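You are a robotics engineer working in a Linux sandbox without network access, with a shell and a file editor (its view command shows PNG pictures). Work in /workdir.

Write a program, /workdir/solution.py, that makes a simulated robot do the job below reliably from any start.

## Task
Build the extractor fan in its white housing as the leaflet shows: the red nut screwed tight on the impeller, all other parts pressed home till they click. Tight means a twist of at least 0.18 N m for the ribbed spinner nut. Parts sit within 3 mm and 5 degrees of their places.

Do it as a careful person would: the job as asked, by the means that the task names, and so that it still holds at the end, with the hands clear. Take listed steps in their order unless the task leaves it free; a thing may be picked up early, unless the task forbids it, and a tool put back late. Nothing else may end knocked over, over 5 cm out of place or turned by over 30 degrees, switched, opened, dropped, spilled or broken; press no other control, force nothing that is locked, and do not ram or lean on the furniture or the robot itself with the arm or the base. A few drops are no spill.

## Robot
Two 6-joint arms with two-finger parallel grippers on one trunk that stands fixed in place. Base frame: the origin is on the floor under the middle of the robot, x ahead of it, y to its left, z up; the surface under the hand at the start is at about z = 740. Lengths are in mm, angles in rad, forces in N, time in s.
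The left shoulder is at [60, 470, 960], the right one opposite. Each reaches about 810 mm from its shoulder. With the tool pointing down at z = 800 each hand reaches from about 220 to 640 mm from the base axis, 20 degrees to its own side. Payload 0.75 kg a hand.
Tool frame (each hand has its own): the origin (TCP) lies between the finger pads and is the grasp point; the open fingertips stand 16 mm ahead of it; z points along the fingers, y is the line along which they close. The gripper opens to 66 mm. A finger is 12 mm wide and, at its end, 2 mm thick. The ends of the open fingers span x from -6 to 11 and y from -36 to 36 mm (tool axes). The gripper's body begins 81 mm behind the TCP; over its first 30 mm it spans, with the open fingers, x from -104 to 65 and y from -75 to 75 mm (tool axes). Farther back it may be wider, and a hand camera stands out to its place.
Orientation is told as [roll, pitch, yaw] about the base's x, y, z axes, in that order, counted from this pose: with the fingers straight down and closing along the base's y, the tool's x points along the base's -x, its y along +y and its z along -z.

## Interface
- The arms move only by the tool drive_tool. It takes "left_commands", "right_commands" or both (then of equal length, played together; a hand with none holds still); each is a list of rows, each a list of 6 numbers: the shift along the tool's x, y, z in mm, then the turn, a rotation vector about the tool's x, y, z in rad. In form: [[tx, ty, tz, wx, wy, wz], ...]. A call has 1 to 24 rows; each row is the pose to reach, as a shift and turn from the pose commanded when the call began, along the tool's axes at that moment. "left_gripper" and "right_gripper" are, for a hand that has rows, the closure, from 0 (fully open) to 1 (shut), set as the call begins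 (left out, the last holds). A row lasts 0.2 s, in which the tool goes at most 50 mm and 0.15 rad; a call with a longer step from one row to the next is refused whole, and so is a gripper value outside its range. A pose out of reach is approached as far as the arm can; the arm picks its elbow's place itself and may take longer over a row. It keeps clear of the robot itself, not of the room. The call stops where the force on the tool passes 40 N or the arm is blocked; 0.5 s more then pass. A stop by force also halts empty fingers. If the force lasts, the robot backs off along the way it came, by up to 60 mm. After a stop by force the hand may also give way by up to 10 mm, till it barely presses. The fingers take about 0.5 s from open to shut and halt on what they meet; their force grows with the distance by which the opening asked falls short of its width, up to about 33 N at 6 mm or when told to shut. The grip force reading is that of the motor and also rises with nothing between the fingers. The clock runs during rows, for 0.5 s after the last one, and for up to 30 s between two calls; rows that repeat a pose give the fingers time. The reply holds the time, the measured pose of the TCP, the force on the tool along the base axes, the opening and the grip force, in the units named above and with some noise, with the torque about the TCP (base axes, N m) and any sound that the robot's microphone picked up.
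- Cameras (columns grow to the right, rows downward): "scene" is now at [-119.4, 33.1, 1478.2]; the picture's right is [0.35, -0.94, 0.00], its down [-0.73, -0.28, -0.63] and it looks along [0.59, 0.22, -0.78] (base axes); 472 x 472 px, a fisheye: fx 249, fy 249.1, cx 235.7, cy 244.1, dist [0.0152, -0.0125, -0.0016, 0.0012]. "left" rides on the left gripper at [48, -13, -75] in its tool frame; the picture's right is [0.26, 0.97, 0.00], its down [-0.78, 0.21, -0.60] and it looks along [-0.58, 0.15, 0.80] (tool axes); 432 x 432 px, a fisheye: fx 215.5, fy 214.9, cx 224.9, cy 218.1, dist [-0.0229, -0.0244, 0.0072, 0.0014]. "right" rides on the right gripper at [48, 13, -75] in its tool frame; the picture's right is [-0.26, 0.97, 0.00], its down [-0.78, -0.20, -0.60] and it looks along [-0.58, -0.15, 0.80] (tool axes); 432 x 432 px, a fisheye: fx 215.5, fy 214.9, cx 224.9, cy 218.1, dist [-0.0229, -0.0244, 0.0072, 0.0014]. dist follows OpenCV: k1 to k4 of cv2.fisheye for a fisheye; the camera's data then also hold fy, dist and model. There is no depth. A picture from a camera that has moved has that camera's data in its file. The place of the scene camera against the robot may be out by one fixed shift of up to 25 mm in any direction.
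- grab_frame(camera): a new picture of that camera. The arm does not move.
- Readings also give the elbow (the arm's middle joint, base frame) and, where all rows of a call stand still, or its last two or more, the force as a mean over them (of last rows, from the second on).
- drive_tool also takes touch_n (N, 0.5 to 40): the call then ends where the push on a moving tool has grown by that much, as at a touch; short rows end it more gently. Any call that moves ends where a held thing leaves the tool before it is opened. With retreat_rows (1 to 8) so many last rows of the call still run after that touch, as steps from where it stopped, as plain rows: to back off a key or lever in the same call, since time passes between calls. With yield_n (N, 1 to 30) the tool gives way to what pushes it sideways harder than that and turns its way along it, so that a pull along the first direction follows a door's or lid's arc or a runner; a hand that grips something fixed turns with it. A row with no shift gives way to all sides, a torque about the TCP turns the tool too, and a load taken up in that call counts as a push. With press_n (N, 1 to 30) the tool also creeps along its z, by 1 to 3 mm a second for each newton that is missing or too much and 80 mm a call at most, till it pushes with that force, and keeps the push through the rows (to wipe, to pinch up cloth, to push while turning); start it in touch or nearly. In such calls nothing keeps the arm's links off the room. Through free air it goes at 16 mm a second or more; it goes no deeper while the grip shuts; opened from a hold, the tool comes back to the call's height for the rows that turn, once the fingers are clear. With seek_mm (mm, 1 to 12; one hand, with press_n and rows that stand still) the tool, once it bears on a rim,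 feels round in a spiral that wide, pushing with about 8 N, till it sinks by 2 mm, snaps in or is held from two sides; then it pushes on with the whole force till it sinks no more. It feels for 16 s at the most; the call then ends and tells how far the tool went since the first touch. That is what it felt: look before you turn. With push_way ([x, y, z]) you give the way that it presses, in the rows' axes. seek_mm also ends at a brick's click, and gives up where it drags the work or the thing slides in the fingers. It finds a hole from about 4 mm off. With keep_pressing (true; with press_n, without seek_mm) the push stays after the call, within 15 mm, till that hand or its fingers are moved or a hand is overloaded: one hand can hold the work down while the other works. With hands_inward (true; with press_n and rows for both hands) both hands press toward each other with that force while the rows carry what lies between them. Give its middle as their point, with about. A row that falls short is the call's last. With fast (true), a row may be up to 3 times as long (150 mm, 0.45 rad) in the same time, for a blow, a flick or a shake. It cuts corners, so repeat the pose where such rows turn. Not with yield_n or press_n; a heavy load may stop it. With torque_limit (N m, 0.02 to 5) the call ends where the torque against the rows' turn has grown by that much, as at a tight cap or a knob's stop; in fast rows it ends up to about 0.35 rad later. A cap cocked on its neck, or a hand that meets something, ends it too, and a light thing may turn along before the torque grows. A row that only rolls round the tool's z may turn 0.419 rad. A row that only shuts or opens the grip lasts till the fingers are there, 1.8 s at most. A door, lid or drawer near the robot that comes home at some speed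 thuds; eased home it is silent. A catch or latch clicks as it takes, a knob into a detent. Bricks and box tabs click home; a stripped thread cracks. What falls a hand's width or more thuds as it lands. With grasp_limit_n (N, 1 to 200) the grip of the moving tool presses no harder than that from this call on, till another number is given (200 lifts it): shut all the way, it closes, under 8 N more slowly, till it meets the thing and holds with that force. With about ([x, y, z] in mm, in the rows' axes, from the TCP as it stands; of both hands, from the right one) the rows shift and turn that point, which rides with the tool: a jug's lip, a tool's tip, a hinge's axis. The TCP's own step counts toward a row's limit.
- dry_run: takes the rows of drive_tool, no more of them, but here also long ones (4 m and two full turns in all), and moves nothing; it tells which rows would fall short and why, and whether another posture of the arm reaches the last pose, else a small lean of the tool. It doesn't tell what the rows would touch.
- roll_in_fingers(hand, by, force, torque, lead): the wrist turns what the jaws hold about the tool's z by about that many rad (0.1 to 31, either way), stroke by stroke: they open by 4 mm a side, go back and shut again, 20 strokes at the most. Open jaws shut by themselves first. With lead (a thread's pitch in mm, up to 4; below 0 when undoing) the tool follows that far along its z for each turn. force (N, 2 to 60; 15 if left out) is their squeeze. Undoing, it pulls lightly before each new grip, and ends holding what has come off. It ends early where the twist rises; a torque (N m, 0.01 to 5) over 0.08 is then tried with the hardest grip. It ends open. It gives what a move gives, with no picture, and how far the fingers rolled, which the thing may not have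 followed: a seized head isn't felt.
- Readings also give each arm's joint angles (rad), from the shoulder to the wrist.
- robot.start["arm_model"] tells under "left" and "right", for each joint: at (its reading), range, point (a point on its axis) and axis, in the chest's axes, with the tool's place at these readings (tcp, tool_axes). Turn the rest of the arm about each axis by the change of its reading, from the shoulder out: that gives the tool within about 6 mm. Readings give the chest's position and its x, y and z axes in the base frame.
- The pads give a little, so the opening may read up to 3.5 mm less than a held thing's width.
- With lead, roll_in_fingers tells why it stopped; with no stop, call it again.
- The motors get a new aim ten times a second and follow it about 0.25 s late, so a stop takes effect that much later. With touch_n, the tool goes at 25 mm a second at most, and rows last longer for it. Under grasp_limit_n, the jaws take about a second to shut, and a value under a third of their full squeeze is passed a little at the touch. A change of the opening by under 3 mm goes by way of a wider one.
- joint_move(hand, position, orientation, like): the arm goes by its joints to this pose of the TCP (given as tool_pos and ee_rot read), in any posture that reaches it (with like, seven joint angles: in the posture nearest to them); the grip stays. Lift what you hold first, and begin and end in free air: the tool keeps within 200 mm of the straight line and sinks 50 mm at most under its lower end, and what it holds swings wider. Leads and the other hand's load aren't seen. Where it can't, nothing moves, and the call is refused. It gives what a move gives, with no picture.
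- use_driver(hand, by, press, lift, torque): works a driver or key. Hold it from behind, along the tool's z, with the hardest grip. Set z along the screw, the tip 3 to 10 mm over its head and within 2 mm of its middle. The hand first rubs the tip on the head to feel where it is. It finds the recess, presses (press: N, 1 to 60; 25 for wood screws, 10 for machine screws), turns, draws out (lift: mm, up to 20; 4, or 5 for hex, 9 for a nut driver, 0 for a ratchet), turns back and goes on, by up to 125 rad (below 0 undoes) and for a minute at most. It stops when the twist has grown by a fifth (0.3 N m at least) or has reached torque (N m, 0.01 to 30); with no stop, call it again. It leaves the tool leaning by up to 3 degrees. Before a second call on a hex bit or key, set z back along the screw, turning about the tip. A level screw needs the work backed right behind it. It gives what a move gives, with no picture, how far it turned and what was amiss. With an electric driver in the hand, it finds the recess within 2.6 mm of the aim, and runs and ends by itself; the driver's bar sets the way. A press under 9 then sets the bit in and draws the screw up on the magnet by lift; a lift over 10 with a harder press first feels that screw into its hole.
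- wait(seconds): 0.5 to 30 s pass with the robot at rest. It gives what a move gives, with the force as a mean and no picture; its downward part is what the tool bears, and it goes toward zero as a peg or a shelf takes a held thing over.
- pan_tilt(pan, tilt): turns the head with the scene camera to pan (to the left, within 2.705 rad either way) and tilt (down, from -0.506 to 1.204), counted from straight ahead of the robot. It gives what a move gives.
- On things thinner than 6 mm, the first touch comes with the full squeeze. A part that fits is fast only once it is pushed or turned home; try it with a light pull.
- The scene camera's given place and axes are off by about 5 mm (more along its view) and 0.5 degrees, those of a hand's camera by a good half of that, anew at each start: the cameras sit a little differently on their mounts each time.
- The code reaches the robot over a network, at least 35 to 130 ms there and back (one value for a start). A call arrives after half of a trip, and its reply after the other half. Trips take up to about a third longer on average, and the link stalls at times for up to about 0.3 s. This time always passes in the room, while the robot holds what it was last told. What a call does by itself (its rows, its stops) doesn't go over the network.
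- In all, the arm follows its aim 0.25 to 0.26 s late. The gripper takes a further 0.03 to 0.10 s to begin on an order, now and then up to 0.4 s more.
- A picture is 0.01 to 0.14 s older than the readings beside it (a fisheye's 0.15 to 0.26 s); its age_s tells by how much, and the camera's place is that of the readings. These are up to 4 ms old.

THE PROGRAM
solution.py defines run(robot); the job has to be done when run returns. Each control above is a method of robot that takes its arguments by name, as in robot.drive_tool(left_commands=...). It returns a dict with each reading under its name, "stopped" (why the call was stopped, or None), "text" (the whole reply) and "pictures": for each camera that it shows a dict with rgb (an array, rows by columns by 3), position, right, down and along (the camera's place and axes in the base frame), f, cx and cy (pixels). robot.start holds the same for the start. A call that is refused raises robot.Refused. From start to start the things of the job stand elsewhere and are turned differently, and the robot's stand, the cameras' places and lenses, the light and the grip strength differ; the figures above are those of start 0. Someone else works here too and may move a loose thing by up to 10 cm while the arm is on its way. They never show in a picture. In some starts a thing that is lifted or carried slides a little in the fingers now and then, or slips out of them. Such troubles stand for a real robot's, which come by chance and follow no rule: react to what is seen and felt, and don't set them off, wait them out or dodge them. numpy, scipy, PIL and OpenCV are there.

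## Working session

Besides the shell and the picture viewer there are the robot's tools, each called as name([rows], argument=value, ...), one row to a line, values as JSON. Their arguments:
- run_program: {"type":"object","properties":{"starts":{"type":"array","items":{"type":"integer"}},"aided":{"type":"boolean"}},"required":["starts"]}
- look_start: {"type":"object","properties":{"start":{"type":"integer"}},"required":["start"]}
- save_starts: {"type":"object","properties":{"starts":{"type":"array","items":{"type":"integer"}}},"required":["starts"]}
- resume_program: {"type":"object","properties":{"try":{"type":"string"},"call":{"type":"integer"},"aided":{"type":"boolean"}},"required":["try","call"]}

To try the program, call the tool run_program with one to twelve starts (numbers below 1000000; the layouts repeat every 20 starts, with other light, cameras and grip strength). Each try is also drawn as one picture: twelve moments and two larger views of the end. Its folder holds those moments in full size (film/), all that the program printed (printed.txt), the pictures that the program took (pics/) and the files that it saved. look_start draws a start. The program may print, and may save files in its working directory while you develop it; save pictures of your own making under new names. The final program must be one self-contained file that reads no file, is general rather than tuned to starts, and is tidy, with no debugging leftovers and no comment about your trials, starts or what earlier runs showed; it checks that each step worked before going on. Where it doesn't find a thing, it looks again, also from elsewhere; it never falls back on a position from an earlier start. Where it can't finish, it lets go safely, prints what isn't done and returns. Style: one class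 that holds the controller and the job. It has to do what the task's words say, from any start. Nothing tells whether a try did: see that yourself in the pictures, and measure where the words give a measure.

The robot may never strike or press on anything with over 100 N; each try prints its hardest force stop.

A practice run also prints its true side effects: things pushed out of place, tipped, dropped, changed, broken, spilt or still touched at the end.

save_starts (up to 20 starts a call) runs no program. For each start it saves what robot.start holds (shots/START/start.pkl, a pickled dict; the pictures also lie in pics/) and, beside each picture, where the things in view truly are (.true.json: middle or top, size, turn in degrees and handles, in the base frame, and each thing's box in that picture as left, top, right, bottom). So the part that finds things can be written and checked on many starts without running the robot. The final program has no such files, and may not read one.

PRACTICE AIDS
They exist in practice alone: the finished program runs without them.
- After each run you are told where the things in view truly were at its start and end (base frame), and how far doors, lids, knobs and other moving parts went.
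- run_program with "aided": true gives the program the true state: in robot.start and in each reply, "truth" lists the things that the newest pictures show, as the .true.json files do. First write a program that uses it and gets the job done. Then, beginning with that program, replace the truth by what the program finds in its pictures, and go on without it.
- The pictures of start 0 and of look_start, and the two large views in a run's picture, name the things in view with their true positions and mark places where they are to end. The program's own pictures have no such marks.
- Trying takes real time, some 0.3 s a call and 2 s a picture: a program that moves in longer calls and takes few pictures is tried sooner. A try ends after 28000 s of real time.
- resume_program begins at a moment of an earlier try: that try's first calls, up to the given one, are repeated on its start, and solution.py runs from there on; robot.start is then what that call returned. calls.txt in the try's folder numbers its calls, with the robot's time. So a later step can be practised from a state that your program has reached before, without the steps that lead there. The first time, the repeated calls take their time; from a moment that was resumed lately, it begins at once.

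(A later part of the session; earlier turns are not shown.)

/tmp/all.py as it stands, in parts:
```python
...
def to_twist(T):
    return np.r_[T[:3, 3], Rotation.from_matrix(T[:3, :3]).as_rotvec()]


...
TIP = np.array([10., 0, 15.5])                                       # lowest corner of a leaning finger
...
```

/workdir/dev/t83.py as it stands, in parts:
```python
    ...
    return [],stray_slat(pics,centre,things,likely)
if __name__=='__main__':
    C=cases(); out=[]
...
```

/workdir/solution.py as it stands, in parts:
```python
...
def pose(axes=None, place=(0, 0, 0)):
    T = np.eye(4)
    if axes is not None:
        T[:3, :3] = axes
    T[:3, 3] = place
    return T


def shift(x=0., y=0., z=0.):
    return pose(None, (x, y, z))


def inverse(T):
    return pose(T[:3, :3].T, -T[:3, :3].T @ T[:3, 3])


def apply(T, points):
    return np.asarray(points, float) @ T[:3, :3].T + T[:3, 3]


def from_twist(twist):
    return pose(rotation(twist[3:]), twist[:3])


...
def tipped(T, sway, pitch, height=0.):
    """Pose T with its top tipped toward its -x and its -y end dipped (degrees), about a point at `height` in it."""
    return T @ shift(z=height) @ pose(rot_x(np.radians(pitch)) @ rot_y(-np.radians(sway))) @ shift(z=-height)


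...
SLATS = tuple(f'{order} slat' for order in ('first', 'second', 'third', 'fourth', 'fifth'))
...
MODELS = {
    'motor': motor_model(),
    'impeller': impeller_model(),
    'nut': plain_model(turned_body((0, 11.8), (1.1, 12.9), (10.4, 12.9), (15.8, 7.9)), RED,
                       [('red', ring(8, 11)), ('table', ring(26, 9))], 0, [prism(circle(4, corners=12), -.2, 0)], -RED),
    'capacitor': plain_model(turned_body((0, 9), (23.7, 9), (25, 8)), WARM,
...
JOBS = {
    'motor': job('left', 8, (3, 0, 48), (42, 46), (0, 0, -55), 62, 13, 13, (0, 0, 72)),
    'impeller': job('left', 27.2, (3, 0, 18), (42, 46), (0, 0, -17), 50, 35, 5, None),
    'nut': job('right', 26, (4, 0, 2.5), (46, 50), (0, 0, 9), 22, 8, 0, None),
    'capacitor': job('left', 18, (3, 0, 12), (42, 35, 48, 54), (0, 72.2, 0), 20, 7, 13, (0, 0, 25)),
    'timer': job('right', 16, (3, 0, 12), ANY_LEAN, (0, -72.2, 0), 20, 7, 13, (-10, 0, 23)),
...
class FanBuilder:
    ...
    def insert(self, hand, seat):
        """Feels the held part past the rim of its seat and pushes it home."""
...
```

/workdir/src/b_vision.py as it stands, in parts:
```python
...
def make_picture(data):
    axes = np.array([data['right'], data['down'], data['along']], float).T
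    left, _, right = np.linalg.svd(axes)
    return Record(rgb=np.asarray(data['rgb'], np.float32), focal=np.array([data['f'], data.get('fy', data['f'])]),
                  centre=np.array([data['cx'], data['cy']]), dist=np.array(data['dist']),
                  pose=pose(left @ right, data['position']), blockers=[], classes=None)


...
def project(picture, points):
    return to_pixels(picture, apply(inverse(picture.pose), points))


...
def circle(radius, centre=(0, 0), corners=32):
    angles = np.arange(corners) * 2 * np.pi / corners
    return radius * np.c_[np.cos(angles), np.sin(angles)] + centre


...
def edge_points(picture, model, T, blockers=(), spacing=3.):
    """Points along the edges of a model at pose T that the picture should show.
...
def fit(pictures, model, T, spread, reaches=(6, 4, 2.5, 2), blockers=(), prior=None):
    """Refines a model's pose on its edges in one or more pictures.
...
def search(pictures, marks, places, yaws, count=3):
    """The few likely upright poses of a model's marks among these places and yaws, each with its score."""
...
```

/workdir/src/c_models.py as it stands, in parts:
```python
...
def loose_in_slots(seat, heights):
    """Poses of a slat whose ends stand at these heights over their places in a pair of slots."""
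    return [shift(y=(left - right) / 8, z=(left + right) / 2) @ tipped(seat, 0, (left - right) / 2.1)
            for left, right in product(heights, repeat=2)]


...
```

```bash
cd /workdir; grep -n "class Picture" -A28 src/b_vision.py; grep -n "def picture\|def look\|def align\|def hiders\|def pieces" -A20 src/e_seeing.py src/d_control.py src/f_handling.py | cut -d- -f3- | head -130; grep -n "^def fit" -A52 src/b_vision.py; cat runs/086_start309/pics/1112_right.json; grep -n "^SLOTS\|^SLATS\|^DIP\|^NOTCHES" src/*.py; sed -n 263,277p src/e_seeing.py
```

```text
src/e_seeing.py:3:    def look(self, hand):
        """A picture from a hand at rest, with the camera's true pose and both hands as things that hide others."""
        arm = self.arms[hand]
        self.call('wait', seconds=.5)
        picture = make_picture(self.call('grab_frame', camera=hand)['pictures'][hand])
        picture.hand, picture.q = hand, arm.q.copy()
        picture.pose = self.tool(hand) @ arm.mount
        picture.blockers = [(body, T, 1.5) for body, T in self.hand_bodies(hand)[:2] + self.hand_bodies(OTHER[hand])]
        self.note('picture', picture)
        return picture

    def viewpoint(self, hand, target, distance, axes, below=0.):
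        """The tool pose with these axes whose camera sees `target` from that far, `below` degrees under its axis."""
        camera = pose(axes) @ self.arms[hand].mount
        sight = rotation(np.radians(below) * axes[:, 1]) @ camera[:3, 2]
        return pose(axes, target - distance * sight - camera[:3, 3])

    def drawn_in(self, hand, goal):
        """A pose, shifted toward the shoulder as far as the arm needs it."""
        poses = [shift(*way * unit(SHOULDER[hand] - goal[:3, 3])[:2]) @ goal for way in range(0, 200, 5)]
        return next((T for T in poses if self.reachable(hand, T)), goal)

src/e_seeing.py:96:    def hiders(self, ignore=()):
        """What may hide a part from a camera."""
        return [(body, T, 1.) for name, T in self.places.items() if name not in ignore
                for body in self.model(name).bodies or self.model(name).pieces]

src/e_seeing.py:101:    def pieces(self, ignore=()):
        """The obstacles, with the stand and the cover in their true, open shapes."""
        return [(HOUSING.hull, self.housing)] + [(body, T) for name, T in self.places.items() if name not in ignore
                                                 for body in getattr(self.model(name), 'pieces', [MODELS[name].hull])]

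    def spot(self, pictures, name, places):
        """Searches these places on the table for a thing; notes where it is, if the pictures leave no doubt.

        After a setback it may also have fallen over.
        """
        model = self.model(name)
        for picture in pictures:
            if picture.classes is None:
                picture.blockers = picture.blockers + [(HOUSING.hull, self.housing, 3.)]
                picture.classes = colour_classes(picture, TABLE)
        for other, T in self.places.items():
            places = places[norm(places[:, :2] - T[:2, 3]) > (45 if other == 'impeller' else 20)]
        yaws = np.arange(-6, 6) * np.pi / 12 if model.period == np.pi else [0]
        falls = FALLS.get(name, []) if self.setbacks else []
        candidates = []
        for score, T in search(pictures, model.marks[::2] if falls and name == 'motor' else model.marks, places, yaws):

src/e_seeing.py:172:    def look_around(self, name, closely=False):
        """Looks for a thing about where it was last seen, or `closely` at its sides. Tells whether it was found."""
        place, nearest = np.r_[self.places[name][:2, 3], TABLE], 180 if closely else 300 if name == 'cover' else 240
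        hand = min(HANDS, key=lambda option: norm(place - SHOULDER[option]) + 1e3 * bool(self.arms[option].part))
        views = ((-50, 20, 10), (0, 5, 16), (50, 20, 10)) if closely else ((-15, 5, 16), (20, 5, 16))
        pictures = [self.view(hand, place, nearest, turn, [lean], below) for turn, lean, below in views]
        del self.places[name]
        around = np.arange(-10, 11) * 3. if closely else np.arange(-45, 46) * 3.
        return self.spot(pictures, name, grid(place[0] + around, place[1] + around, TABLE))

src/e_seeing.py:182:    def look_on_housing(self, name):
        """Looks for a dropped part at its seat, and for a small one all over the housing. Tells whether it's there."""
        job, model, around = JOBS[name], MODELS[name], np.arange(-90, 91, 3.)
        nearest = 240 if name == 'cover' else 180
        pictures = [self.view(job.hand, self.housing[:3, 3], nearest, turn, range(lean, 55, 8), 25)
                    for turn, lean in ((-60, 26), (0, 2), (60, 26))]
        for picture in pictures:
            self.align(picture, self.hiders([name]))
            picture.classes = colour_classes(picture, TABLE)
        guesses = [self.housing @ shift(*job.seat) @ shift(z=z) @ start for z in (1, job.rim + 1)
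                   for start in (model.starts if name == 'impeller' else [np.eye(4)])]
        places = np.concatenate([grid(around, around, height) for height in (-10, 0)])
        places = apply(self.housing, places[norm(places[:, :2]) > 22])
        for _, T in search(pictures, model.marks[:1], places, [0]) if name in SMALL else ():
            guesses += [turned(T, axes, apply(T, middle(model))) for axes in Rotation.create_group('I').as_matrix()]
        fits = [self.refine(pictures, name, guess, (8, 6, 4, 2.5, 1.5)) for guess in guesses]
        found = max(fits, key=lambda option: option.merit * badge_weight(pictures, name, option.pose))
        self.note('onhousing', name, found.share, found.count, inverse(self.housing @ shift(*job.seat)) @ found.pose, found.pose[:3, 2], [round(f.share, 2) for f in fits[:2]])
        seen = convincing(name, found, 1.2) and found.merit > 17
        if seen:
            self.places[name] = found.pose

src/e_seeing.py:224:    def align(self, picture, blockers):
        """Corrects a picture's camera pose by what it shows of the housing, or of the cover on it."""
        model = MODELS['cover'] if 'cover' in self.seated else HOUSING
        found = fit([picture], model, self.housing, np.array([1, 1, 1, .004, .004, .004]), (5, 3, 2, 1.5), blockers)
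        self.note('align', picture.hand, found.share, found.count, to_twist(inverse(self.housing) @ found.pose) * [1, 1, 1, 57, 57, 57])
        if found.count > 40:
            picture.pose = self.housing @ inverse(found.pose) @ picture.pose

    def watch(self, hand, target, busy):
        """Brings a hand to where its camera sees `target`, clear of the other hand at the poses `busy`."""
        worker = self.arms[OTHER[hand]]
        others = [(body, T) for T in busy for body in finger_bodies(OPENING) + HAND_BODIES] + self.obstacles()
        others += [(MODELS[worker.part].hull, T @ worker.held) for T in busy if worker.part]
        views = product((170, 200, 230, 270), np.roll((60, 75, 45, 90, 30), -2 * self.setbacks), (37, 45, 30, 20))
        for distance, heading, lean in views:
            goal = self.viewpoint(hand, target, distance, leaning(-SIDE[hand] * heading, lean), 12)
            if self.reachable(hand, goal) and self.room(goal, OPENING, others) > 22:
                self.note('watch', hand, distance, heading, lean)
                self.go(hand, goal, OPENING, first=False)
                return self.bear(hand)
        self.rest(hand)
162:def fit(pictures, model, T, spread, reaches=(6, 4, 2.5, 2), blockers=(), prior=None):
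163-    """Refines a model's pose on its edges in one or more pictures.
164-
165-    `spread` is how far the pose may stray from `prior` along and about the model's own axes. Returns the pose, the
166-    information that the pictures hold on it, the share and number of edge points that agree, and their product.
167-    """
168-    prior = T if prior is None else prior
169-    hold = np.diag(1 / np.maximum(spread, 1e-6) ** 2)
170-    nudges = [from_twist(twist) for twist in np.eye(6) * 1e-4]
171-    result = Record(pose=T, information=np.zeros((6, 6)), share=0., count=0, merit=0.)
172-    for reach in reaches:
173-        views = [(picture, edge_points(picture, model, T, blockers)) for picture in pictures]
174-        views = [(picture, match_edges(picture, edges, reach)) for picture, edges in views if len(edges.points)]
175-        if not views:
176-            return result
177-        weight = np.concatenate([edges.weight for _, edges in views])
178-        for _ in range(3):
179-            error, *nudged = (np.concatenate([edge_error(picture, edges, T @ nudge) for picture, edges in views])
180-                              for nudge in [np.eye(4)] + nudges)
181-            slope = (error - np.array(nudged)).T / 1e-4
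182-            trust = weight / (1 + (error / (reach / 4)) ** 2)
183-            information = slope.T @ (slope * trust[:, None])
184-            pull = slope.T @ (trust * error) - hold @ to_twist(inverse(prior) @ T)
185-            T = T @ from_twist(np.linalg.solve(information + hold, pull))
186-    agree = (abs(error) < 1.2) & (weight > 0)
187-    share, count = agree.mean(), agree.sum()
188-    return Record(pose=T, information=information, share=share, count=count, merit=share * count)
189-
190-
191-def slide_into_place(picture, model, T, reach, turns=(0,), scales=(1,), blockers=()):
192-    """Where the model's outline best fits the picture when slid, turned and scaled: its edge points and pixels."""
193-    edges = edge_points(picture, model, T, blockers, spacing=4)
194-    if len(edges.points) < 10:
195-        return edges, None
196-    blur = cv2.GaussianBlur(picture.rgb, (0, 0), 2.)
197-    across, down = cv2.Sobel(blur, -1, 1, 0) / 8, cv2.Sobel(blur, -1, 0, 1) / 8
198-    offsets = np.arange(-reach, reach + 1, 2)
199-    slides = np.stack(np.meshgrid(offsets, offsets), -1).reshape(-1, 2)
200-    middle, best, best_score = edges.pixels.mean(0), None, -np.inf
201-    for turn in turns:
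202-        for scale in scales:
203-            pixels = (edges.pixels - middle) @ rot_z(turn)[:2, :2].T * scale + middle
204-            tried = pixels[:, None] + slides
205-            rise = sum((sample(slope, tried) * edges.colour[:, None]).sum(2) * edges.normal[:, k:k + 1]
206-                       for k, slope in enumerate((across, down)))
207-            score = np.clip(-rise, -4, 10).sum(0)
208-            if score.max() > best_score:
209-                best, best_score = pixels + slides[score.argmax()], score.max()
210-    return edges, best
211-
212-
213-def pose_from_pixels(picture, points, pixels, T, spread):
214-    """The pose near T that puts model points on these pixels."""
{"position": [399.9, -109.6, 935.7], "right": [-0.4978, 0.8407, 0.2134], "down": [0.2851, -0.0737, 0.9557], "along": [0.8191, 0.5366, -0.203], "f": 215.5, "cx": 224.9, "cy": 218.1, "fy": 214.9, "dist": [-0.0229, -0.0244, 0.0072, 0.0014], "model": "fisheye", "age_s": 0.222}src/c_models.py:8:NOTCHES = np.arange(-2, 3) * 28.                                     # where the slats stand in their stand
src/c_models.py:9:SLOTS = np.arange(2, -3, -1) * 19.                                   # and where in the cover
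src/c_models.py:10:DIP = 2.5                                                            # degrees by which a slat's far end leads
src/c_models.py:13:SLATS = tuple(f'{order} slat' for order in ('first', 'second', 'third', 'fourth', 'fifth'))
    def measure_held(self, hand, cameras=HANDS):
        """Finds how a part sits in the fingers, in which it may have slid or turned."""
        arm = self.arms[hand]
        self.bear(hand)
        tool = self.tool(hand)
        slat = arm.part in SLATS
        slips = ((0, -5, 5), (0, -.11, .11, -.24, .24), (0, -9, 9)) if slat else ((0, -5), (0, -.11, .11), (0,))
        slides = [shift(z=z) @ tool @ turned(arm.held, rot_y(angle), TIP) @ shift(y=y)
                  for z, angle, y in product(*slips)][1:]
        spread = [1, 4, 3, .06, .003, .006] if slat else [4, 4, 4, .06, .06, .06]
        likely = [tool @ arm.held @ shift(x) for x in ((0, -1.5, 1.5) if slat else (0,))]
        found = self.measure(arm.part, likely, cameras, spread, slides)
        if found is not None:
            arm.held = inverse(self.tool(hand)) @ found
        return found is not None
```

```bash
cd /workdir; for r in 086_start308 082_start209; do cat runs/$r/printed.txt; ls runs/$r/pics/*.png | xargs -n1 basename | sort -n | tail -52 | sed 's/.png//' | tr '\n' ' '; echo; done
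```

```text
Trying again: the fourth slat caught on the rim of a slot.
Trying again: the fourth slat caught on the rim of a slot.
Trying again: the fourth slat caught on the rim of a slot.
Trying again: the fourth slat caught on the rim of a slot.
Trying again: the fourth slat caught on the rim of a slot.
The fan is built.
775_left 777_right 793_left 796_left 799_left 815_left 817_right 838_right 844_left 846_right 862_left 865_left 868_left 883_left 885_right 905_right 910_left 912_right 928_left 931_left 934_left 953_left 955_right 974_right 979_left 981_right 1037_left 1040_left 1043_left 1060_left 1062_right 1074_right 1079_left 1081_right 1101_left 1103_right 1124_left 1126_right 1145_left 1147_right 1167_left 1169_right 1187_left 1189_right 1229_left 1232_left 1235_left 1251_left 1253_right 1273_right 1278_left 1280_right 
Trying again: the fifth slat caught on the rim of a slot.
Trying again: the fifth slat caught on the rim of a slot.
The fan is built.
651_right 664_left 667_right 700_right 703_right 706_right 722_left 724_right 743_left 746_left 749_left 765_left 767_right 789_right 794_left 796_right 813_left 816_left 819_left 834_left 836_right 855_right 860_left 862_right 877_left 880_left 883_left 899_left 901_right 922_right 927_left 929_right 945_left 948_left 952_left 968_left 970_right 988_right 993_left 995_right 1012_left 1015_left 1018_left 1036_left 1038_right 1056_right 1061_left 1063_right 1083_left 1085_right 1103_left 1105_right 
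```

```bash
cd /workdir; grep -n "def make_picture" -A14 src/b_vision.py; grep -n "self.housing =" src/*.py; grep -n "^TABLE" src/*.py; cat > /tmp/off.py <<'E'
import sys,json,pickle,cv2
sys.path.insert(0,'/workdir')
from solution import *
np.set_printoptions(precision=1,suppress=True,linewidth=200)
H=pickle.load(open('/workdir/runs/077_start123/dump.pkl','rb'))['state']['housing']
def load(run,n):
    d=json.load(open(f'/workdir/runs/{run}/pics/{n}.json')); d['rgb']=cv2.imread(f'/workdir/runs/{run}/pics/{n}.png')[:,:,::-1].copy()
    p=make_picture(d); p.blockers=[]; return p
def aligned(run,n):
    p=load(run,n); base=p.pose.copy(); best=None
    for a,b in product(np.radians([-6,-3,0,3,6]),repeat=2):
        p.pose=base@from_twist(np.array([0,0,0,a,b,0]))
        f=fit([p],MODELS['cover'],H,np.array([15,15,15,.08,.08,.08]),(14,9,6,4,2.5,1.5))
        if best is None or f.merit>best[0].merit: best=(f,p.pose.copy())
    p.pose=H@inverse(best[0].pose)@best[1]
    return p,best[0]
def job(a):
    run,n,k=a
    p,f=aligned(run,n)
    name=SLATS[k]; seat=H@shift(*JOBS[name].seat)
    hiders=[(body,H@shift(*JOBS[s].seat),1.) for s in SLATS[:k] for body in MODELS[s].bodies or MODELS[s].pieces]+[(t,H,0.) for t in MODELS['cover'].teeth]
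    out=[f'{run} {n} cover {f.share:.2f} {f.count}']
    fits=[]
    for y,z,pitch,sw in product((-8,-4,0,4,8),(2,7,12),(-6,0,6),(0,14)):
        g=shift(y=y,z=z)@tipped(seat,sw,pitch)
        fits.append(fit([p],MODELS[name],g,np.array([.6,3,2,.04,.02,.003]),(5,3,2,1.5),hiders))
    fits.sort(key=lambda f:-f.merit)
    for f in fits[:3]:
        out.append('   %.2f %d ends %s'%(f.share,f.count,apply(inverse(seat)@f.pose,[[0,60,0],[0,-60,0]]).ravel()))
    im=p.rgb.astype(np.uint8)[:,:,::-1]; im=cv2.resize(im,None,fx=4,fy=4,interpolation=cv2.INTER_CUBIC)
    for m,T,c in ((MODELS['cover'],H,(0,160,0)),(MODELS[name],fits[0].pose,(0,0,255))):
        for u in edge_points(p,m,T,[]).pixels: cv2.circle(im,(int(u[0]*4+1.5),int(u[1]*4+1.5)),2,c,-1)
    c=(project(p,seat[None,:3,3])[0]*4).astype(int); im=im[max(c[1]-200,0):,max(c[0]-320,0):][:400,:640].copy()
    cv2.putText(im,run[-3:]+' '+n,(4,18),0,.6,(255,0,0),2)
    pickle.dump(p.pose,open(f'/tmp/pose_{run}_{n}.pkl','wb'))
    return '\n'.join(out),im
if __name__=='__main__':
    from multiprocessing import Pool
    A=[('086_start309','1093_right',4),('086_start309','1112_right',4),('086_start309','1012_right',3),('086_start308','1062_right',3),('086_start308','1074_right',3),('086_start308','1081_right',3),('086_start308','1147_right',3),('082_start209','1056_right',4),('082_start209','1063_right',4)]
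    R=Pool(8).map(job,A)
    for t,_ in R: print(t)
    ims=[im for _,im in R]
    cv2.imwrite('/tmp/m4.png',np.vstack([np.hstack(ims[i:i+3]) for i in range(0,9,3)]))
E
time OMP_NUM_THREADS=1 timeout 120 python3 /tmp/off.py
```

```text
4:def make_picture(data):
5-    axes = np.array([data['right'], data['down'], data['along']], float).T
6-    left, _, right = np.linalg.svd(axes)
7-    return Record(rgb=np.asarray(data['rgb'], np.float32), focal=np.array([data['f'], data.get('fy', data['f'])]),
8-                  centre=np.array([data['cx'], data['cy']]), dist=np.array(data['dist']),
9-                  pose=pose(left @ right, data['position']), blockers=[], classes=None)
10-
11-
12-def to_pixels(picture, seen):
13-    """Fisheye projection of points given in the camera's frame."""
14-    off_axis = np.maximum(np.hypot(seen[..., 0], seen[..., 1]), 1e-9)
15-    angle = np.arctan2(off_axis, seen[..., 2])
16-    radius = angle * np.polyval(np.r_[picture.dist[::-1], 1], angle ** 2)
17-    return picture.centre + picture.focal * (radius / off_axis)[..., None] * seen[..., :2]
18-
src/d_control.py:18:        self.housing = shift(575, 0, TABLE + PLATE)
src/c_models.py:3:TABLE = 740.
086_start309 1093_right cover 0.54 151
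   0.61 107 ends [ -0.   54.3  13.3  -0.3 -65.7  14.3]
   0.59 103 ends [ -0.   55.   13.4  -0.3 -65.   14.2]
   0.56 95 ends [ -0.1  58.9  13.4  -0.3 -61.1  14.2]
086_start309 1112_right cover 0.60 170
   0.58 97 ends [ -0.   64.1  13.7  -0.9 -55.5   4.6]
   0.54 91 ends [  0.7  64.5  13.6  -0.1 -55.1   4.3]
   0.53 91 ends [  0.1  59.5  13.3  -0.8 -60.2   4.2]
086_start309 1012_right cover 0.59 174
   0.63 100 ends [  0.3  61.1  16.5  -0.6 -58.6   7.7]
   0.59 95 ends [  0.3  59.8  16.4  -0.6 -59.9   7.6]
   0.57 95 ends [  0.5  57.6  16.2  -0.4 -62.1   7.4]
086_start308 1062_right cover 0.51 181
   0.43 82 ends [  0.   58.    8.1   0.  -62.    6.1]
   0.40 77 ends [  0.   57.9   7.9   0.  -62.    6.1]
   0.39 77 ends [  0.1  57.9  12.    0.  -62.1  10.6]
086_start308 1074_right cover 0.54 194
   0.66 119 ends [  0.1  63.   13.    0.1 -56.2  -0.3]
   0.63 124 ends [  0.3  57.3  12.3   0.3 -62.   -1.2]
   0.63 123 ends [  0.3  57.8  12.4   0.3 -61.5  -1.2]
086_start308 1081_right cover 0.56 201
   0.74 133 ends [  0.   63.4  13.6   0.1 -55.8  -0.5]
   0.74 132 ends [  0.1  63.6  13.5   0.1 -55.6  -0.5]
   0.73 131 ends [  0.1  63.4  13.5   0.2 -55.8  -0.6]
086_start308 1147_right cover 0.68 268
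   0.83 161 ends [ -1.2  63.2  12.1  -1.1 -56.4   2.9]
   0.78 153 ends [ -0.   59.3  10.2  -0.2 -60.3   1.6]
   0.78 153 ends [ -1.2  63.1  12.1  -1.  -56.5   2.8]
082_start209 1056_right cover 0.50 140
   0.60 104 ends [  0.   59.   13.   -0.7 -60.6   3.8]
   0.54 93 ends [  0.   59.2  13.1  -0.8 -60.4   3.8]
   0.49 84 ends [  0.   59.6  13.1  -0.7 -60.    3.8]
082_start209 1063_right cover 0.49 138
   0.56 96 ends [ -0.2  59.5  13.7  -1.  -60.2   4.6]
   0.56 96 ends [  0.7  60.1  13.8  -0.  -59.6   4.4]
   0.56 95 ends [  0.9  61.   13.6   0.1 -58.6   4.4]
real	0m24.004s
user	0m26.929s
sys	0m0.549s
```

View /tmp/m4.png

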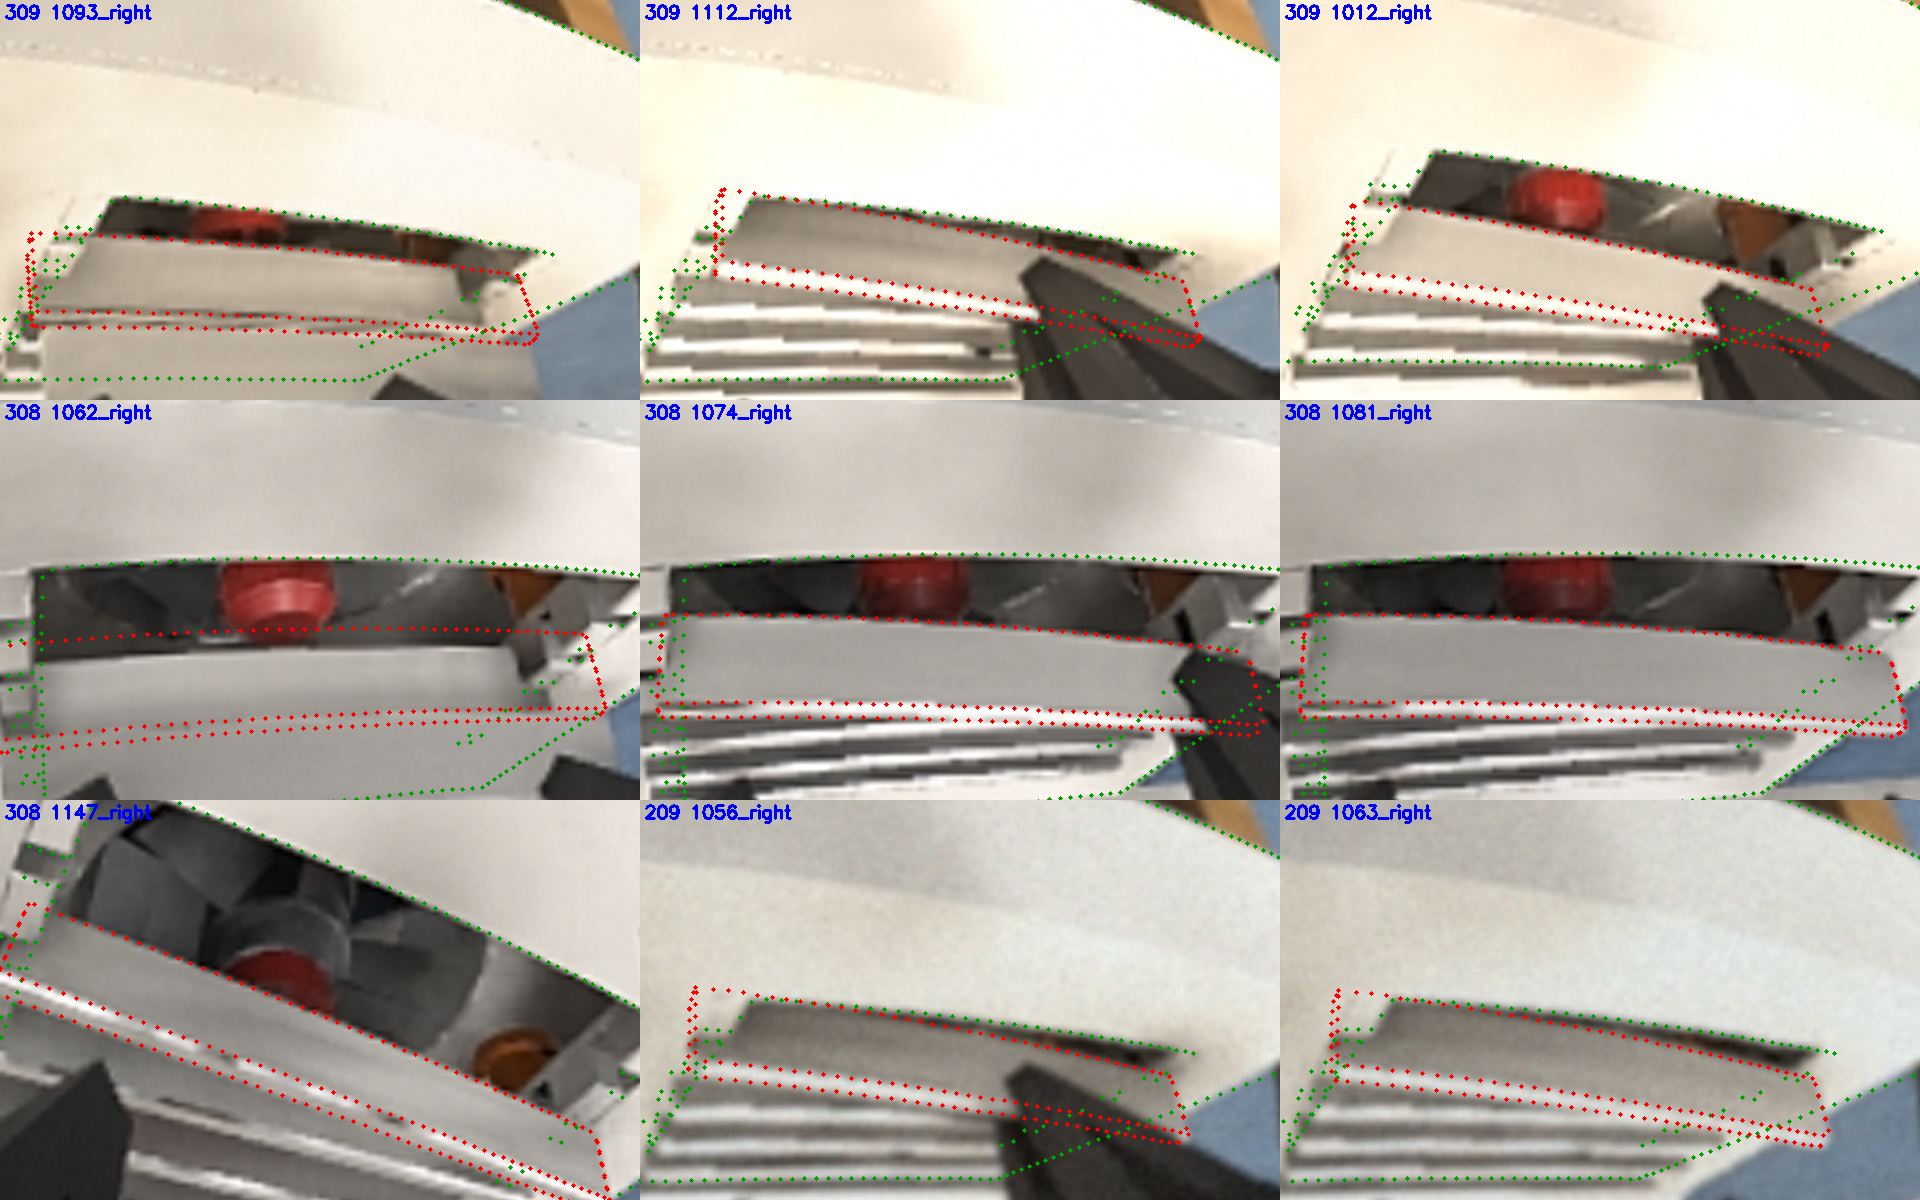

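```bash
cd /workdir; nproc; cat > /tmp/off2.py <<'E'
import sys,json,pickle,cv2,re,glob
sys.path.insert(0,'/tmp'); sys.path.insert(0,'/workdir')
from off import *
SP=np.array([.6, 1.5, 1, .04, .003, .003])
def decide(p,name,seat,slat,along,hiders):
    pivot = pose(seat[:3, :3], apply(slat, [0, along, 0]))
    g = [tipped(pivot, 0, pitch) @ shift(y=-along) for pitch in (*range(-8, 9, 2), 11, 14, 17)]
    F=[fit([p],MODELS[name],x,SP,(5,3,2,1.5),hiders) for x in g]
    L=[fit([p],MODELS[name],x,SP,(5,3,2,1.5),hiders) for x in loose_in_slots(seat,(2,6,10,14))]
    s=lambda f:'%.2f m%3.0f %s'%(f.share,f.merit,apply(inverse(seat)@f.pose,[[0,60,0],[0,-60,0]])[:,2])
    a,b=max(F,key=lambda f:f.merit),max(L,key=lambda f:f.merit)
    return 'held %s | loose %s | %.2f'%(s(a),s(b),b.merit/max(a.merit,1))
if sys.argv[1]=='bad':
  for run,n,k,along,zt in [('086_start309','1112_right',4,30,11.4),('086_start308','1074_right',3,49,11.7),('082_start209','1056_right',4,30,10.8)]:
    p=load(run,n); p.pose=pickle.load(open(f'/tmp/pose_{run}_{n}.pkl','rb'))
    name=SLATS[k]; seat=H@shift(*JOBS[name].seat)
    hiders=[(body,H@shift(*JOBS[s].seat),1.) for s in SLATS[:k] for body in MODELS[s].bodies or MODELS[s].pieces]+[(t,H,0.) for t in MODELS['cover'].teeth]
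    for dz in (0,-3,-6,-9): print(run,dz,decide(p,name,seat,shift(z=zt+dz)@seat,along,hiders),flush=True)
else:
  for run in sys.argv[1:]:
    d=pickle.load(open(f'/workdir/runs/{run}/dump.pkl','rb')); Hh=d['state']['housing']; idx=None
    for line in open(f'/workdir/runs/{run}/log.txt'):
        m=re.search(r' picture (\d+) ',line)
        if m: idx=int(m[1])
        if ' ends ' in line and line.count('[')<2 and 'None [' not in line: print('        after',line.split('ends')[1].strip())
        elif ' ends ' in line:
            p=Record(**d['pics'][idx]); p.rgb=p.rgb.astype(np.float32); name,held=p.held['left']; slat=p.tools['left']@held
            seat=min((tipped(Hh@shift(*JOBS[name].seat),s,0) for s in range(-20,21,2)),key=lambda S:abs(to_twist(inverse(S)@slat)[4]))
            hiders=[(b,T,1.) for nm,T in p.places.items() if nm in SLATS and nm!=name for b in MODELS[nm].bodies or MODELS[nm].pieces]+[(t,Hh,0.) for t in MODELS['cover'].teeth]
            print(run[-3:],name[:5],decide(p,name,seat,slat,apply(inverse(held),TIP)[1],hiders),flush=True)
E
export OMP_NUM_THREADS=1; (timeout 70 python3 /tmp/off2.py bad > /tmp/o0.txt 2>&1 & timeout 70 python3 /tmp/off2.py 077_start118 077_start119 077_start120 077_start122 077_start123 > /tmp/o1.txt 2>&1 & timeout 70 python3 /tmp/off2.py 075_start114 075_start115 075_start116 073_start101 073_start102 > /tmp/o2.txt 2>&1 & wait); cat /tmp/o0.txt; cat /tmp/o1.txt /tmp/o2.txt | tr '\n' '#' | sed 's/#        after/   after/g' | tr '#' '\n'
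```

```text
2
086_start309 0 held 0.46 m 36 [11.1 10.5] | loose 0.45 m 35 [13.2  1.3] | 0.96
086_start309 -3 held 0.40 m 27 [11.   1.8] | loose 0.45 m 35 [13.2  1.3] | 1.28
086_start309 -6 held 0.46 m 36 [5.  4.9] | loose 0.45 m 35 [13.2  1.3] | 0.96
086_start309 -9 held 0.43 m 32 [4.7 4.6] | loose 0.45 m 35 [13.2  1.3] | 1.08
086_start308 0 held 0.65 m 84 [12.5 -0.9] | loose 0.64 m 81 [12.4 -0.8] | 0.97
086_start308 -3 held 0.63 m 78 [12.2 -1.3] | loose 0.64 m 81 [12.4 -0.8] | 1.04
086_start308 -6 held 0.63 m 78 [11.8 -1.2] | loose 0.64 m 81 [12.4 -0.8] | 1.04
086_start308 -9 held 0.45 m 39 [7.8 7. ] | loose 0.64 m 81 [12.4 -0.8] | 2.07
082_start209 0 held 0.39 m 27 [13.3  0.6] | loose 0.39 m 26 [12.1  9.8] | 0.95
082_start209 -3 held 0.37 m 24 [5.4 4.9] | loose 0.39 m 26 [12.1  9.8] | 1.09
082_start209 -6 held 0.40 m 28 [5.3 4.8] | loose 0.39 m 26 [12.1  9.8] | 0.91
082_start209 -9 held 0.44 m 33 [4.9 4.6] | loose 0.39 m 26 [12.1  9.8] | 0.77
118 first held 0.68 m 65 [3.4 7.9] | loose 0.69 m 68 [4.9 6.5] | 1.04   after [1.47 1.79]
118 secon held 0.70 m 79 [12.7 11.5] | loose 0.70 m 79 [13.5 12.4] | 1.01
118 secon held 0.69 m 69 [-0.2  0.2] | loose 0.77 m 84 [1.2 2. ] | 1.21   after [0.63 1.1 ]
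118 third held 0.74 m 82 [1.4 6.3] | loose 0.72 m 80 [1.7 6.4] | 0.97   after [2.71 2.61]
118 fourt held 0.75 m 80 [11.5  1.5] | loose 0.80 m 85 [11.   1.6] | 1.07
118 fourt held 0.75 m 79 [12.  2.] | loose 0.80 m 87 [11.2  1.5] | 1.11
118 fourt held 0.80 m 85 [5.5 1.5] | loose 0.77 m 79 [5.5 1.7] | 0.93   after [2.39 2.89]
118 fifth held 0.56 m 34 [1.3 2.9] | loose 0.67 m 41 [8.6 2.4] | 1.22   after [4.3  4.07]
119 first held 0.75 m 80 [3.1 4.5] | loose 0.77 m 84 [4.7 5.8] | 1.06   after [1.94 2.18]
119 secon held 0.74 m 78 [0.9 1.5] | loose 0.74 m 75 [2.  2.5] | 0.97   after [1.34 1.53]
119 third held 0.80 m 91 [5.1 2.3] | loose 0.82 m 95 [4.8 2.2] | 1.05   after [2.54 3.18]
119 fourt held 0.84 m101 [1.6 2.5] | loose 0.80 m 92 [1.7 2.6] | 0.91   after [1.57 2.  ]
119 fifth held 0.63 m 41 [-1.4 -2.9] | loose 0.69 m 57 [4.4 3.3] | 1.39   after [ 0.03 -1.46]
120 first held 0.74 m 77 [3.4 3.9] | loose 0.77 m 84 [4.2 4.8] | 1.10   after [2.1  2.83]
120 secon held 0.75 m 84 [1.7 1.7] | loose 0.80 m 86 [2.2 2.2] | 1.02   after [1.24 1.74]
120 third held 0.83 m 85 [5.3 0.8] | loose 0.80 m 91 [5.6 1.3] | 1.07   after [2.54 2.5 ]
120 fourt held 0.83 m 78 [0.5 0.7] | loose 0.83 m 84 [1.  0.9] | 1.07   after [2.17 1.36]
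120 fifth held 0.52 m 24 [7.9 4.3] | loose 0.77 m 51 [15.4  2.8] | 2.15   after None
120 fifth held 0.76 m 98 [0.5 1.7] | loose 0.77 m102 [1.1 2. ] | 1.04   after [0.15 0.95]
122 first held 0.70 m 69 [6.7 1.9] | loose 0.77 m 84 [7.1 2.4] | 1.22   after [2.25 2.51]
122 secon held 0.83 m106 [ 1.  11.8] | loose 0.84 m106 [ 1.5 12.2] | 1.00
122 secon held 0.74 m 83 [ 0.9 11.5] | loose 0.77 m 90 [ 1.2 11.7] | 1.08
122 secon held 0.74 m 80 [1.2 1.7] | loose 0.76 m 83 [1.3 1.9] | 1.04   after [0.8  1.37]
122 third held 0.82 m 79 [6.8 0.9] | loose 0.76 m 78 [7.7 1.5] | 0.98   after [2.51 2.85]
122 fourt held 0.74 m 84 [4.6 1.6] | loose 0.79 m 95 [4.3 1.3] | 1.13   after [3.02 3.25]
122 fifth held 0.75 m 76 [1.9 1.6] | loose 0.67 m 61 [2.  1.4] | 0.80   after [2.77 3.35]
123 first held 0.74 m 77 [2.3 6.1] | loose 0.75 m 79 [2.9 6.8] | 1.03   after [1.75 2.21]
123 secon held 0.80 m 90 [1.  2.1] | loose 0.82 m 93 [1.1 2.1] | 1.04   after [0.85 1.6 ]
123 third held 0.77 m 82 [4.1 2.7] | loose 0.76 m 81 [4.1 2.5] | 0.98   after [1.08 2.16]
123 fourt held 0.76 m 60 [2.7 2.6] | loose 0.79 m 64 [4.7 3.4] | 1.08   after [2.97 3.2 ]
123 fifth held 0.66 m 52 [7.  7.6] | loose 0.74 m 65 [7.3 8.5] | 1.24   after [4.03 3.75]
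114 first held 0.64 m 57 [1.6 5.5] | loose 0.64 m 55 [3.  5.1] | 0.98   after [1.79 2.  ]
114 secon held 0.73 m 75 [2.3 0.8] | loose 0.76 m 79 [2.6 1.4] | 1.05   after [1.72 2.56]
114 third held 0.79 m 91 [2.4 3.3] | loose 0.83 m101 [2.7 3.7] | 1.11   after [2.3  3.31]
114 fourt held 0.81 m 82 [5.  2.3] | loose 0.80 m 80 [4.9 2.2] | 0.98   after [3.34 3.52]
114 fifth held 0.58 m 36 [0.1 4.7] | loose 0.57 m 35 [0.5 4.4] | 0.97   after [3.37 4.76]
115 first held 0.86 m 91 [12.8 11.6] | loose 0.88 m 93 [10.8  8.6] | 1.01
115 first held 0.90 m100 [11.4  8.4] | loose 0.90 m100 [11.2  8.4] | 1.00
115 first held 0.86 m 93 [10.8  7.7] | loose 0.91 m103 [11.3  8. ] | 1.11   after [2.13 2.74]
115 secon held 0.76 m 83 [6.4 1.4] | loose 0.77 m 83 [7.  1.8] | 0.99   after [2.27 2.61]
115 third held 0.79 m 92 [0.7 1.1] | loose 0.83 m 97 [1.6 2. ] | 1.05   after [1.66 2.08]
115 fourt held 0.76 m 75 [9.3 3.4] | loose 0.77 m 76 [9.9 3.8] | 1.00   after [3.37 4.18]
115 fifth held 0.57 m 53 [3.5 3.7] | loose 0.64 m 66 [ 9.9 10.1] | 1.24   after [1.91 2.24]
116 first held 0.80 m 75 [7.8 8. ] | loose 0.80 m 76 [7.6 8.6] | 1.02   after [1.56 2.04]
116 secon held 0.81 m 93 [1.2 2. ] | loose 0.83 m 97 [1.  1.9] | 1.05   after [1.19 1.34]
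116 third held 0.78 m 56 [5.9 1.3] | loose 0.83 m 59 [6.5 2.1] | 1.04   after [2.16 2.89]
116 fourt held 0.73 m 70 [1.1 1.6] | loose 0.78 m 80 [1.5 1.9] | 1.14   after [1.16 1.68]
116 fifth held 0.49 m 40 [2.7 3.3] | loose 0.65 m 68 [10.7 11.2] | 1.70   after [2.52 3.19]
101 first held 0.66 m 60 [1.4 2.4] | loose 0.67 m 63 [2.3 5.5] | 1.04   after [1.49 2.73]
101 secon held 0.79 m 86 [1.5 2. ] | loose 0.77 m 80 [1.7 2. ] | 0.93   after [0.49 1.55]
101 third held 0.84 m 90 [2.5 1.2] | loose 0.83 m 87 [2.9 1.5] | 0.96   after [2.62 3.07]
101 fourt held 0.74 m 48 [3.2 2.1] | loose 0.72 m 42 [5.  2.1] | 0.89   after [3.14 4.05]
101 fifth held 0.59 m 37 [0.1 3.6] | loose 0.64 m 44 [0.5 3.5] | 1.18   after [2.42 3.04]
102 first held 0.67 m 58 [1.2 1.6] | loose 0.66 m 56 [1.8 2.2] | 0.96   after [2.1  2.74]
102 secon held 0.78 m 85 [3.6 1.2] | loose 0.80 m 89 [4.  1.6] | 1.06   after [2.04 2.78]
102 third held 0.76 m 80 [1.5 2.3] | loose 0.75 m 77 [1.8 2.6] | 0.96   after [1.5  2.17]
102 fourt held 0.76 m 43 [0.3 0.7] | loose 0.66 m 38 [12.6 11.9] | 0.87   after [1.04 1.65]
102 fifth held 0.62 m 42 [-0.3  2.7] | loose 0.64 m 45 [-0.3  2. ] | 1.08   after [1.08 2.57]
```

```bash
cd /workdir; cat > /tmp/off3.py <<'E'
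import sys,json,pickle,cv2,re,glob
sys.path.insert(0,'/tmp'); sys.path.insert(0,'/workdir')
from off import *
A=[('086_start308','1060_left','1062_right',3,49),('086_start309','1091_left','1093_right',4,30),('082_start209','1036_left','1038_right',4,30)]
ims=[]
for run,l,r,k,along in [A[int(i)] for i in sys.argv[1]]:
    P=[aligned(run,n) for n in (l,r)]; print(run,[(round(f.share,2),f.count) for _,f in P]); P=[p for p,_ in P]
    name=SLATS[k]; seat=H@shift(*JOBS[name].seat)
    hiders=[(body,H@shift(*JOBS[s].seat),1.) for s in SLATS[:k] for body in MODELS[s].bodies or MODELS[s].pieces]+[(t,H,0.) for t in MODELS['cover'].teeth]
    F=[]
    for z,a,y,sw in product((0,-5,5),(0,-6.3,6.3,-13.7,13.7),(0,),(0,10)):
        g=shift(z=26+z)@tipped(seat@shift(y=along),sw,a)@shift(y=y-along)
        F.append((fit(P,MODELS[name],g,np.array([1,4,3,.06,.003,.006]),(8,5,3,2,1.5),hiders),z,a,sw))
    F.sort(key=lambda f:-f[0].merit)
    for f,z,a,sw in F[:7]: print('  ',z,a,sw,'%.2f m%.0f'%(f.share,f.merit),apply(inverse(seat)@f.pose,[[0,60,0],[0,-60,0]]).ravel(),flush=True)
    for p in P:
        im=cv2.resize(p.rgb.astype(np.uint8)[:,:,::-1],None,fx=3,fy=3,interpolation=cv2.INTER_CUBIC)
        for u in edge_points(p,MODELS[name],F[0][0].pose,[]).pixels: cv2.circle(im,(int(u[0]*3+1),int(u[1]*3+1)),2,(0,0,255),-1)
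        c=(project(p,seat[None,:3,3]+[0,0,26])[0]*3).astype(int); ims.append(im[max(c[1]-220,0):,max(c[0]-320,0):][:440,:640].copy())
cv2.imwrite(f'/tmp/m5_{sys.argv[1]}.png',np.vstack([np.hstack(ims[i:i+2]) for i in range(0,len(ims),2)]))
E
export OMP_NUM_THREADS=1; (timeout 70 python3 /tmp/off3.py 0 > /tmp/o0.txt 2>&1 & timeout 70 python3 /tmp/off3.py 12 > /tmp/o1.txt 2>&1 & wait); cat /tmp/o0.txt /tmp/o1.txt; python3 - <<'E'
import re,glob,cv2,numpy as np
cv2.imwrite('/tmp/m5.png',np.vstack([cv2.imread('/tmp/m5_0.png'),cv2.imread('/tmp/m5_12.png')]))
for f in sorted(glob.glob('/workdir/runs/06[5-9]*/log.txt')+glob.glob('/workdir/runs/07*/log.txt')):
    L=open(f).read().split('\n'); out=[]
    for i,l in enumerate(L):
        m=re.search(r'measure (\w+) slat ([\d.]+) (\d+) \[(.*?)\] T\[(.*?)\] \[(.*)\]',l)
        if m and m[6].count(',')>40:
            t=np.array(m[4].split(),float)
            if abs(t[2])>3.2 or abs(t[3])>3 or abs(t[1])>4:
                nxt=next((x for x in L[i:] if ' ends ' in x or 'Setback' in x),'')
                print(f.split('/')[3],m[1],m[2],m[3],t[:4].round(1),'->',nxt.split(' ',2)[-1][:60])
E
```

```text
086_start308 [(np.float64(0.51), np.int64(154)), (np.float64(0.51), np.int64(181))]
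   5 0 0 0.52 m94 [  0.8  58.   26.6   0.6 -62.   24.1]
   -5 0 0 0.44 m67 [  0.8  57.8  24.1   0.4 -62.2  24.7]
   5 0 10 0.42 m66 [ -0.1  58.1  28.    0.2 -61.9  25.6]
   0 0 10 0.41 m63 [  0.7  57.6  24.    0.5 -62.3  26.6]
   0 6.3 0 0.42 m60 [  0.8  58.4  27.8   0.6 -61.3  19.8]
   0 0 0 0.41 m58 [  0.9  57.8  24.1   0.6 -62.2  24.9]
   -5 0 10 0.39 m55 [  0.6  57.6  24.2   0.1 -62.3  26.1]
086_start309 [(np.float64(0.55), np.int64(154)), (np.float64(0.54), np.int64(151))]
   5 -6.3 0 0.49 m97 [  1.7  57.5  30.2   1.1 -62.5  32.3]
   5 6.3 10 0.48 m89 [  1.8  57.   31.    0.5 -63.   30.4]
   5 6.3 0 0.47 m88 [  1.9  57.1  30.8   1.  -62.9  29.5]
   5 0 10 0.47 m87 [  1.9  56.7  30.5   1.  -63.3  31.4]
   5 0 0 0.46 m83 [  1.9  57.1  30.8   1.  -62.9  29.8]
   -5 6.3 10 0.41 m64 [ -0.1  55.9  13.8  -1.2 -64.1  13.7]
   5 -6.3 10 0.39 m59 [ -0.1  57.3  31.4   2.3 -62.6  33.1]
082_start209 [(np.float64(0.53), np.int64(152)), (np.float64(0.37), np.int64(111))]
   0 0 0 0.43 m72 [  0.6  54.4  19.    1.5 -65.3  27.9]
   -5 -6.3 0 0.41 m70 [ -0.6  63.7  18.1   1.3 -55.9  27.9]
   0 -6.3 0 0.42 m69 [  0.6  53.8  18.3   1.1 -65.6  30.2]
   -5 0 0 0.40 m63 [ -0.2  56.8  18.5   1.5 -62.9  27.1]
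   5 0 0 0.35 m50 [ -1.   60.6  28.3   0.9 -59.4  27. ]
   -5 -6.3 10 0.34 m48 [ -0.4  63.9  18.8  -0.7 -55.5  30.2]
   -5 -13.7 0 0.33 m44 [ -0.3  62.   15.2   0.3 -56.   36.9]
069_start84 fourth 0.69 172 [-0.  -1.1 -3.4  5.7] -> ends [5.42 1.34] [ 0.29 -1.16  3.06] 52.17
069_start87 fifth 0.70 199 [ 0.5 -1.4  1.  -5.5] -> ends [0.78 3.54] [-0.3   2.31  2.51] 50.40
070_start31 first 0.74 139 [ 0.8 -4.2 -0.6  0.1] -> ends [2.37 2.  ] [1.47 0.08 3.78] 35.21
070_start31 second 0.72 147 [ 0.7 -2.4 -3.8  3.4] -> ends [7.33 3.29] [ 1.28 -0.6   4.83] 39.33
070_start86 fifth 0.67 132 [-0.2  0.9  4.5 -4.7] -> ends [1.97 3.4 ] [-0.79  2.91  1.94] 40.26
070_start87 fifth 0.54 158 [ 0.2 -1.3  1.3 -5.9] -> ends [ 2.29 15.11] [-0.27 -1.54  7.93] 51.67
070_start87 fifth 0.63 163 [ 0.4 -1.7  1.5 -6.2] -> ends [ 8.62 16.36] [-3.61 -5.8  11.92] 44.67
070_start87 fifth 0.58 155 [-1.  -0.3  0.8 -3.2] -> ends [5.89 3.19] [-0.85  2.27  3.79] 37.27
070_start91 fifth 0.68 172 [-0.2 -1.4  1.1 -5.2] -> ends [ 1.7  13.81] [ 0.07 -0.42  7.71] 51.00
070_start91 fifth 0.62 152 [ 0.1 -1.4  1.2 -5.3] -> ends [14.13 14.7 ] [ 1.68 -0.03 14.07] 44.09
070_start91 fifth 0.73 165 [-0.5  3.   1.2  5.9] -> ends [ 0.61 13.37] [-0.21 -0.75  7.33] 49.89
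070_start91 fifth 0.67 165 [ 0.  -1.2  1.4 -5.4] -> ends [ 3.21 14.41] [0.14 0.88 7.92] 44.68
070_start91 fifth 0.70 140 [ 0.1 -1.2  0.2 -5.2] -> ends [ 1.86 13.78] [ 0.63 -0.92  8.25] 37.40
070_start91 fifth 0.68 131 [-0.3 -1.1  0.7 -4.4] -> ends None [0.28 1.41 2.88] 42.13
070_start92 fifth 0.65 180 [-0.4 -1.8 -3.5 -0.1] -> ends [3.65 3.55] [-0.5   1.33  0.89] 46.39
073_start100 first 0.73 155 [-0.5 -0.6 -4.2  4.5] -> ends [0.76 2.17] [ 0.96 -0.04  2.42] 35.57
073_start105 fourth 0.43 106 [ 0.4 -1.6 -2.2  3.4] -> ends [-0.03  0.61] [ 0.26 -0.58  0.74] 56.06
075_start114 second 0.70 164 [ 1.5 -3.3 -3.4 -0.8] -> ends [2.57 1.33] [ 0.12 -0.15 -0.45] 35.13
075_start114 third 0.77 151 [ 1.1 -7.6  0.1 -1.3] -> ends [2.37 3.27] [-0.23  0.11  2.8 ] 48.19
075_start115 first 0.70 140 [ 0.  -6.7 -5.1  1.1] -> ends [12.82 11.53] [-1.08  0.46  5.7 ] 40.93
075_start115 first 0.72 118 [0.4 2.4 5.  3.7] -> ends [10.62  7.63] [1.44 0.26 7.95] 41.86
075_start115 second 0.66 131 [ 0.3 -4.6  0.2 -1.1] -> ends [6.4  1.44] [ 0.23 -0.24  3.14] 34.99
075_start115 fourth 0.67 133 [-0.1 -5.8 -3.3 -1.4] -> ends [9.51 3.86] [-0.3  -1.38  8.78] 41.58
075_start115 fifth 0.74 168 [-0.6 -2.  -4.3  1.8] -> ends [3.41 3.65] [-0.69 -0.1   1.81] 56.53
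075_start116 first 0.71 122 [ 0.6 -3.8 -4.  -1. ] -> ends [7.77 7.94] [0.9  0.36 8.24] 40.29
075_start117 first 0.72 150 [ 0.7 -2.5 -3.1  3.5] -> ends [19.67 18.01] [-2.07 -4.71 19.76] 33.93
075_start117 first 0.72 124 [ 0.  -2.   6.4 -4.5] -> ends [4.76 5.22] [ 0.72 -0.71  5.86] 36.60
075_start117 third 0.65 133 [ 0.3 -4.6 -0.6 -0.7] -> ends [2.49 2.15] [ 0.34 -0.17  2.47] 53.49
076_start117 first 0.65 143 [ 0.3 -2.7 -4.6  3.4] -> ends [18.58 18.16] [-4.38 -5.17 18.54] 35.94
076_start117 second 0.66 148 [ 0.7 -4.9 -0.9 -0.2] -> ends [4.47 4.72] [0.71 0.45 2.36] 42.58
077_start118 fourth 0.65 147 [-0.3  1.2 -2.6  4.6] -> ends [5.95 2.11] [ 0.34 -0.51  2.91] 55.03
077_start120 fifth 0.52 133 [-0.6 -2.6 10.   1. ] -> ends [8.29 4.51] [-0.73  0.99  5.9 ] 54.00
077_start120 fifth 0.71 150 [-0.2 -4.6 -1.2 -1.3] -> ends [0.79 1.98] [ 0.17 -0.42  1.  ] 65.05
077_start122 second 0.75 138 [-0.1 -1.2  5.5 -5.4] -> ends [1.23 1.68] [-0.12 -0.77  1.36] 37.59
077_start123 first 0.77 152 [-0.2 -4.1  0.7 -0.4] -> ends [2.81 6.65] [ 1.87 -0.13  3.37] 35.81
```

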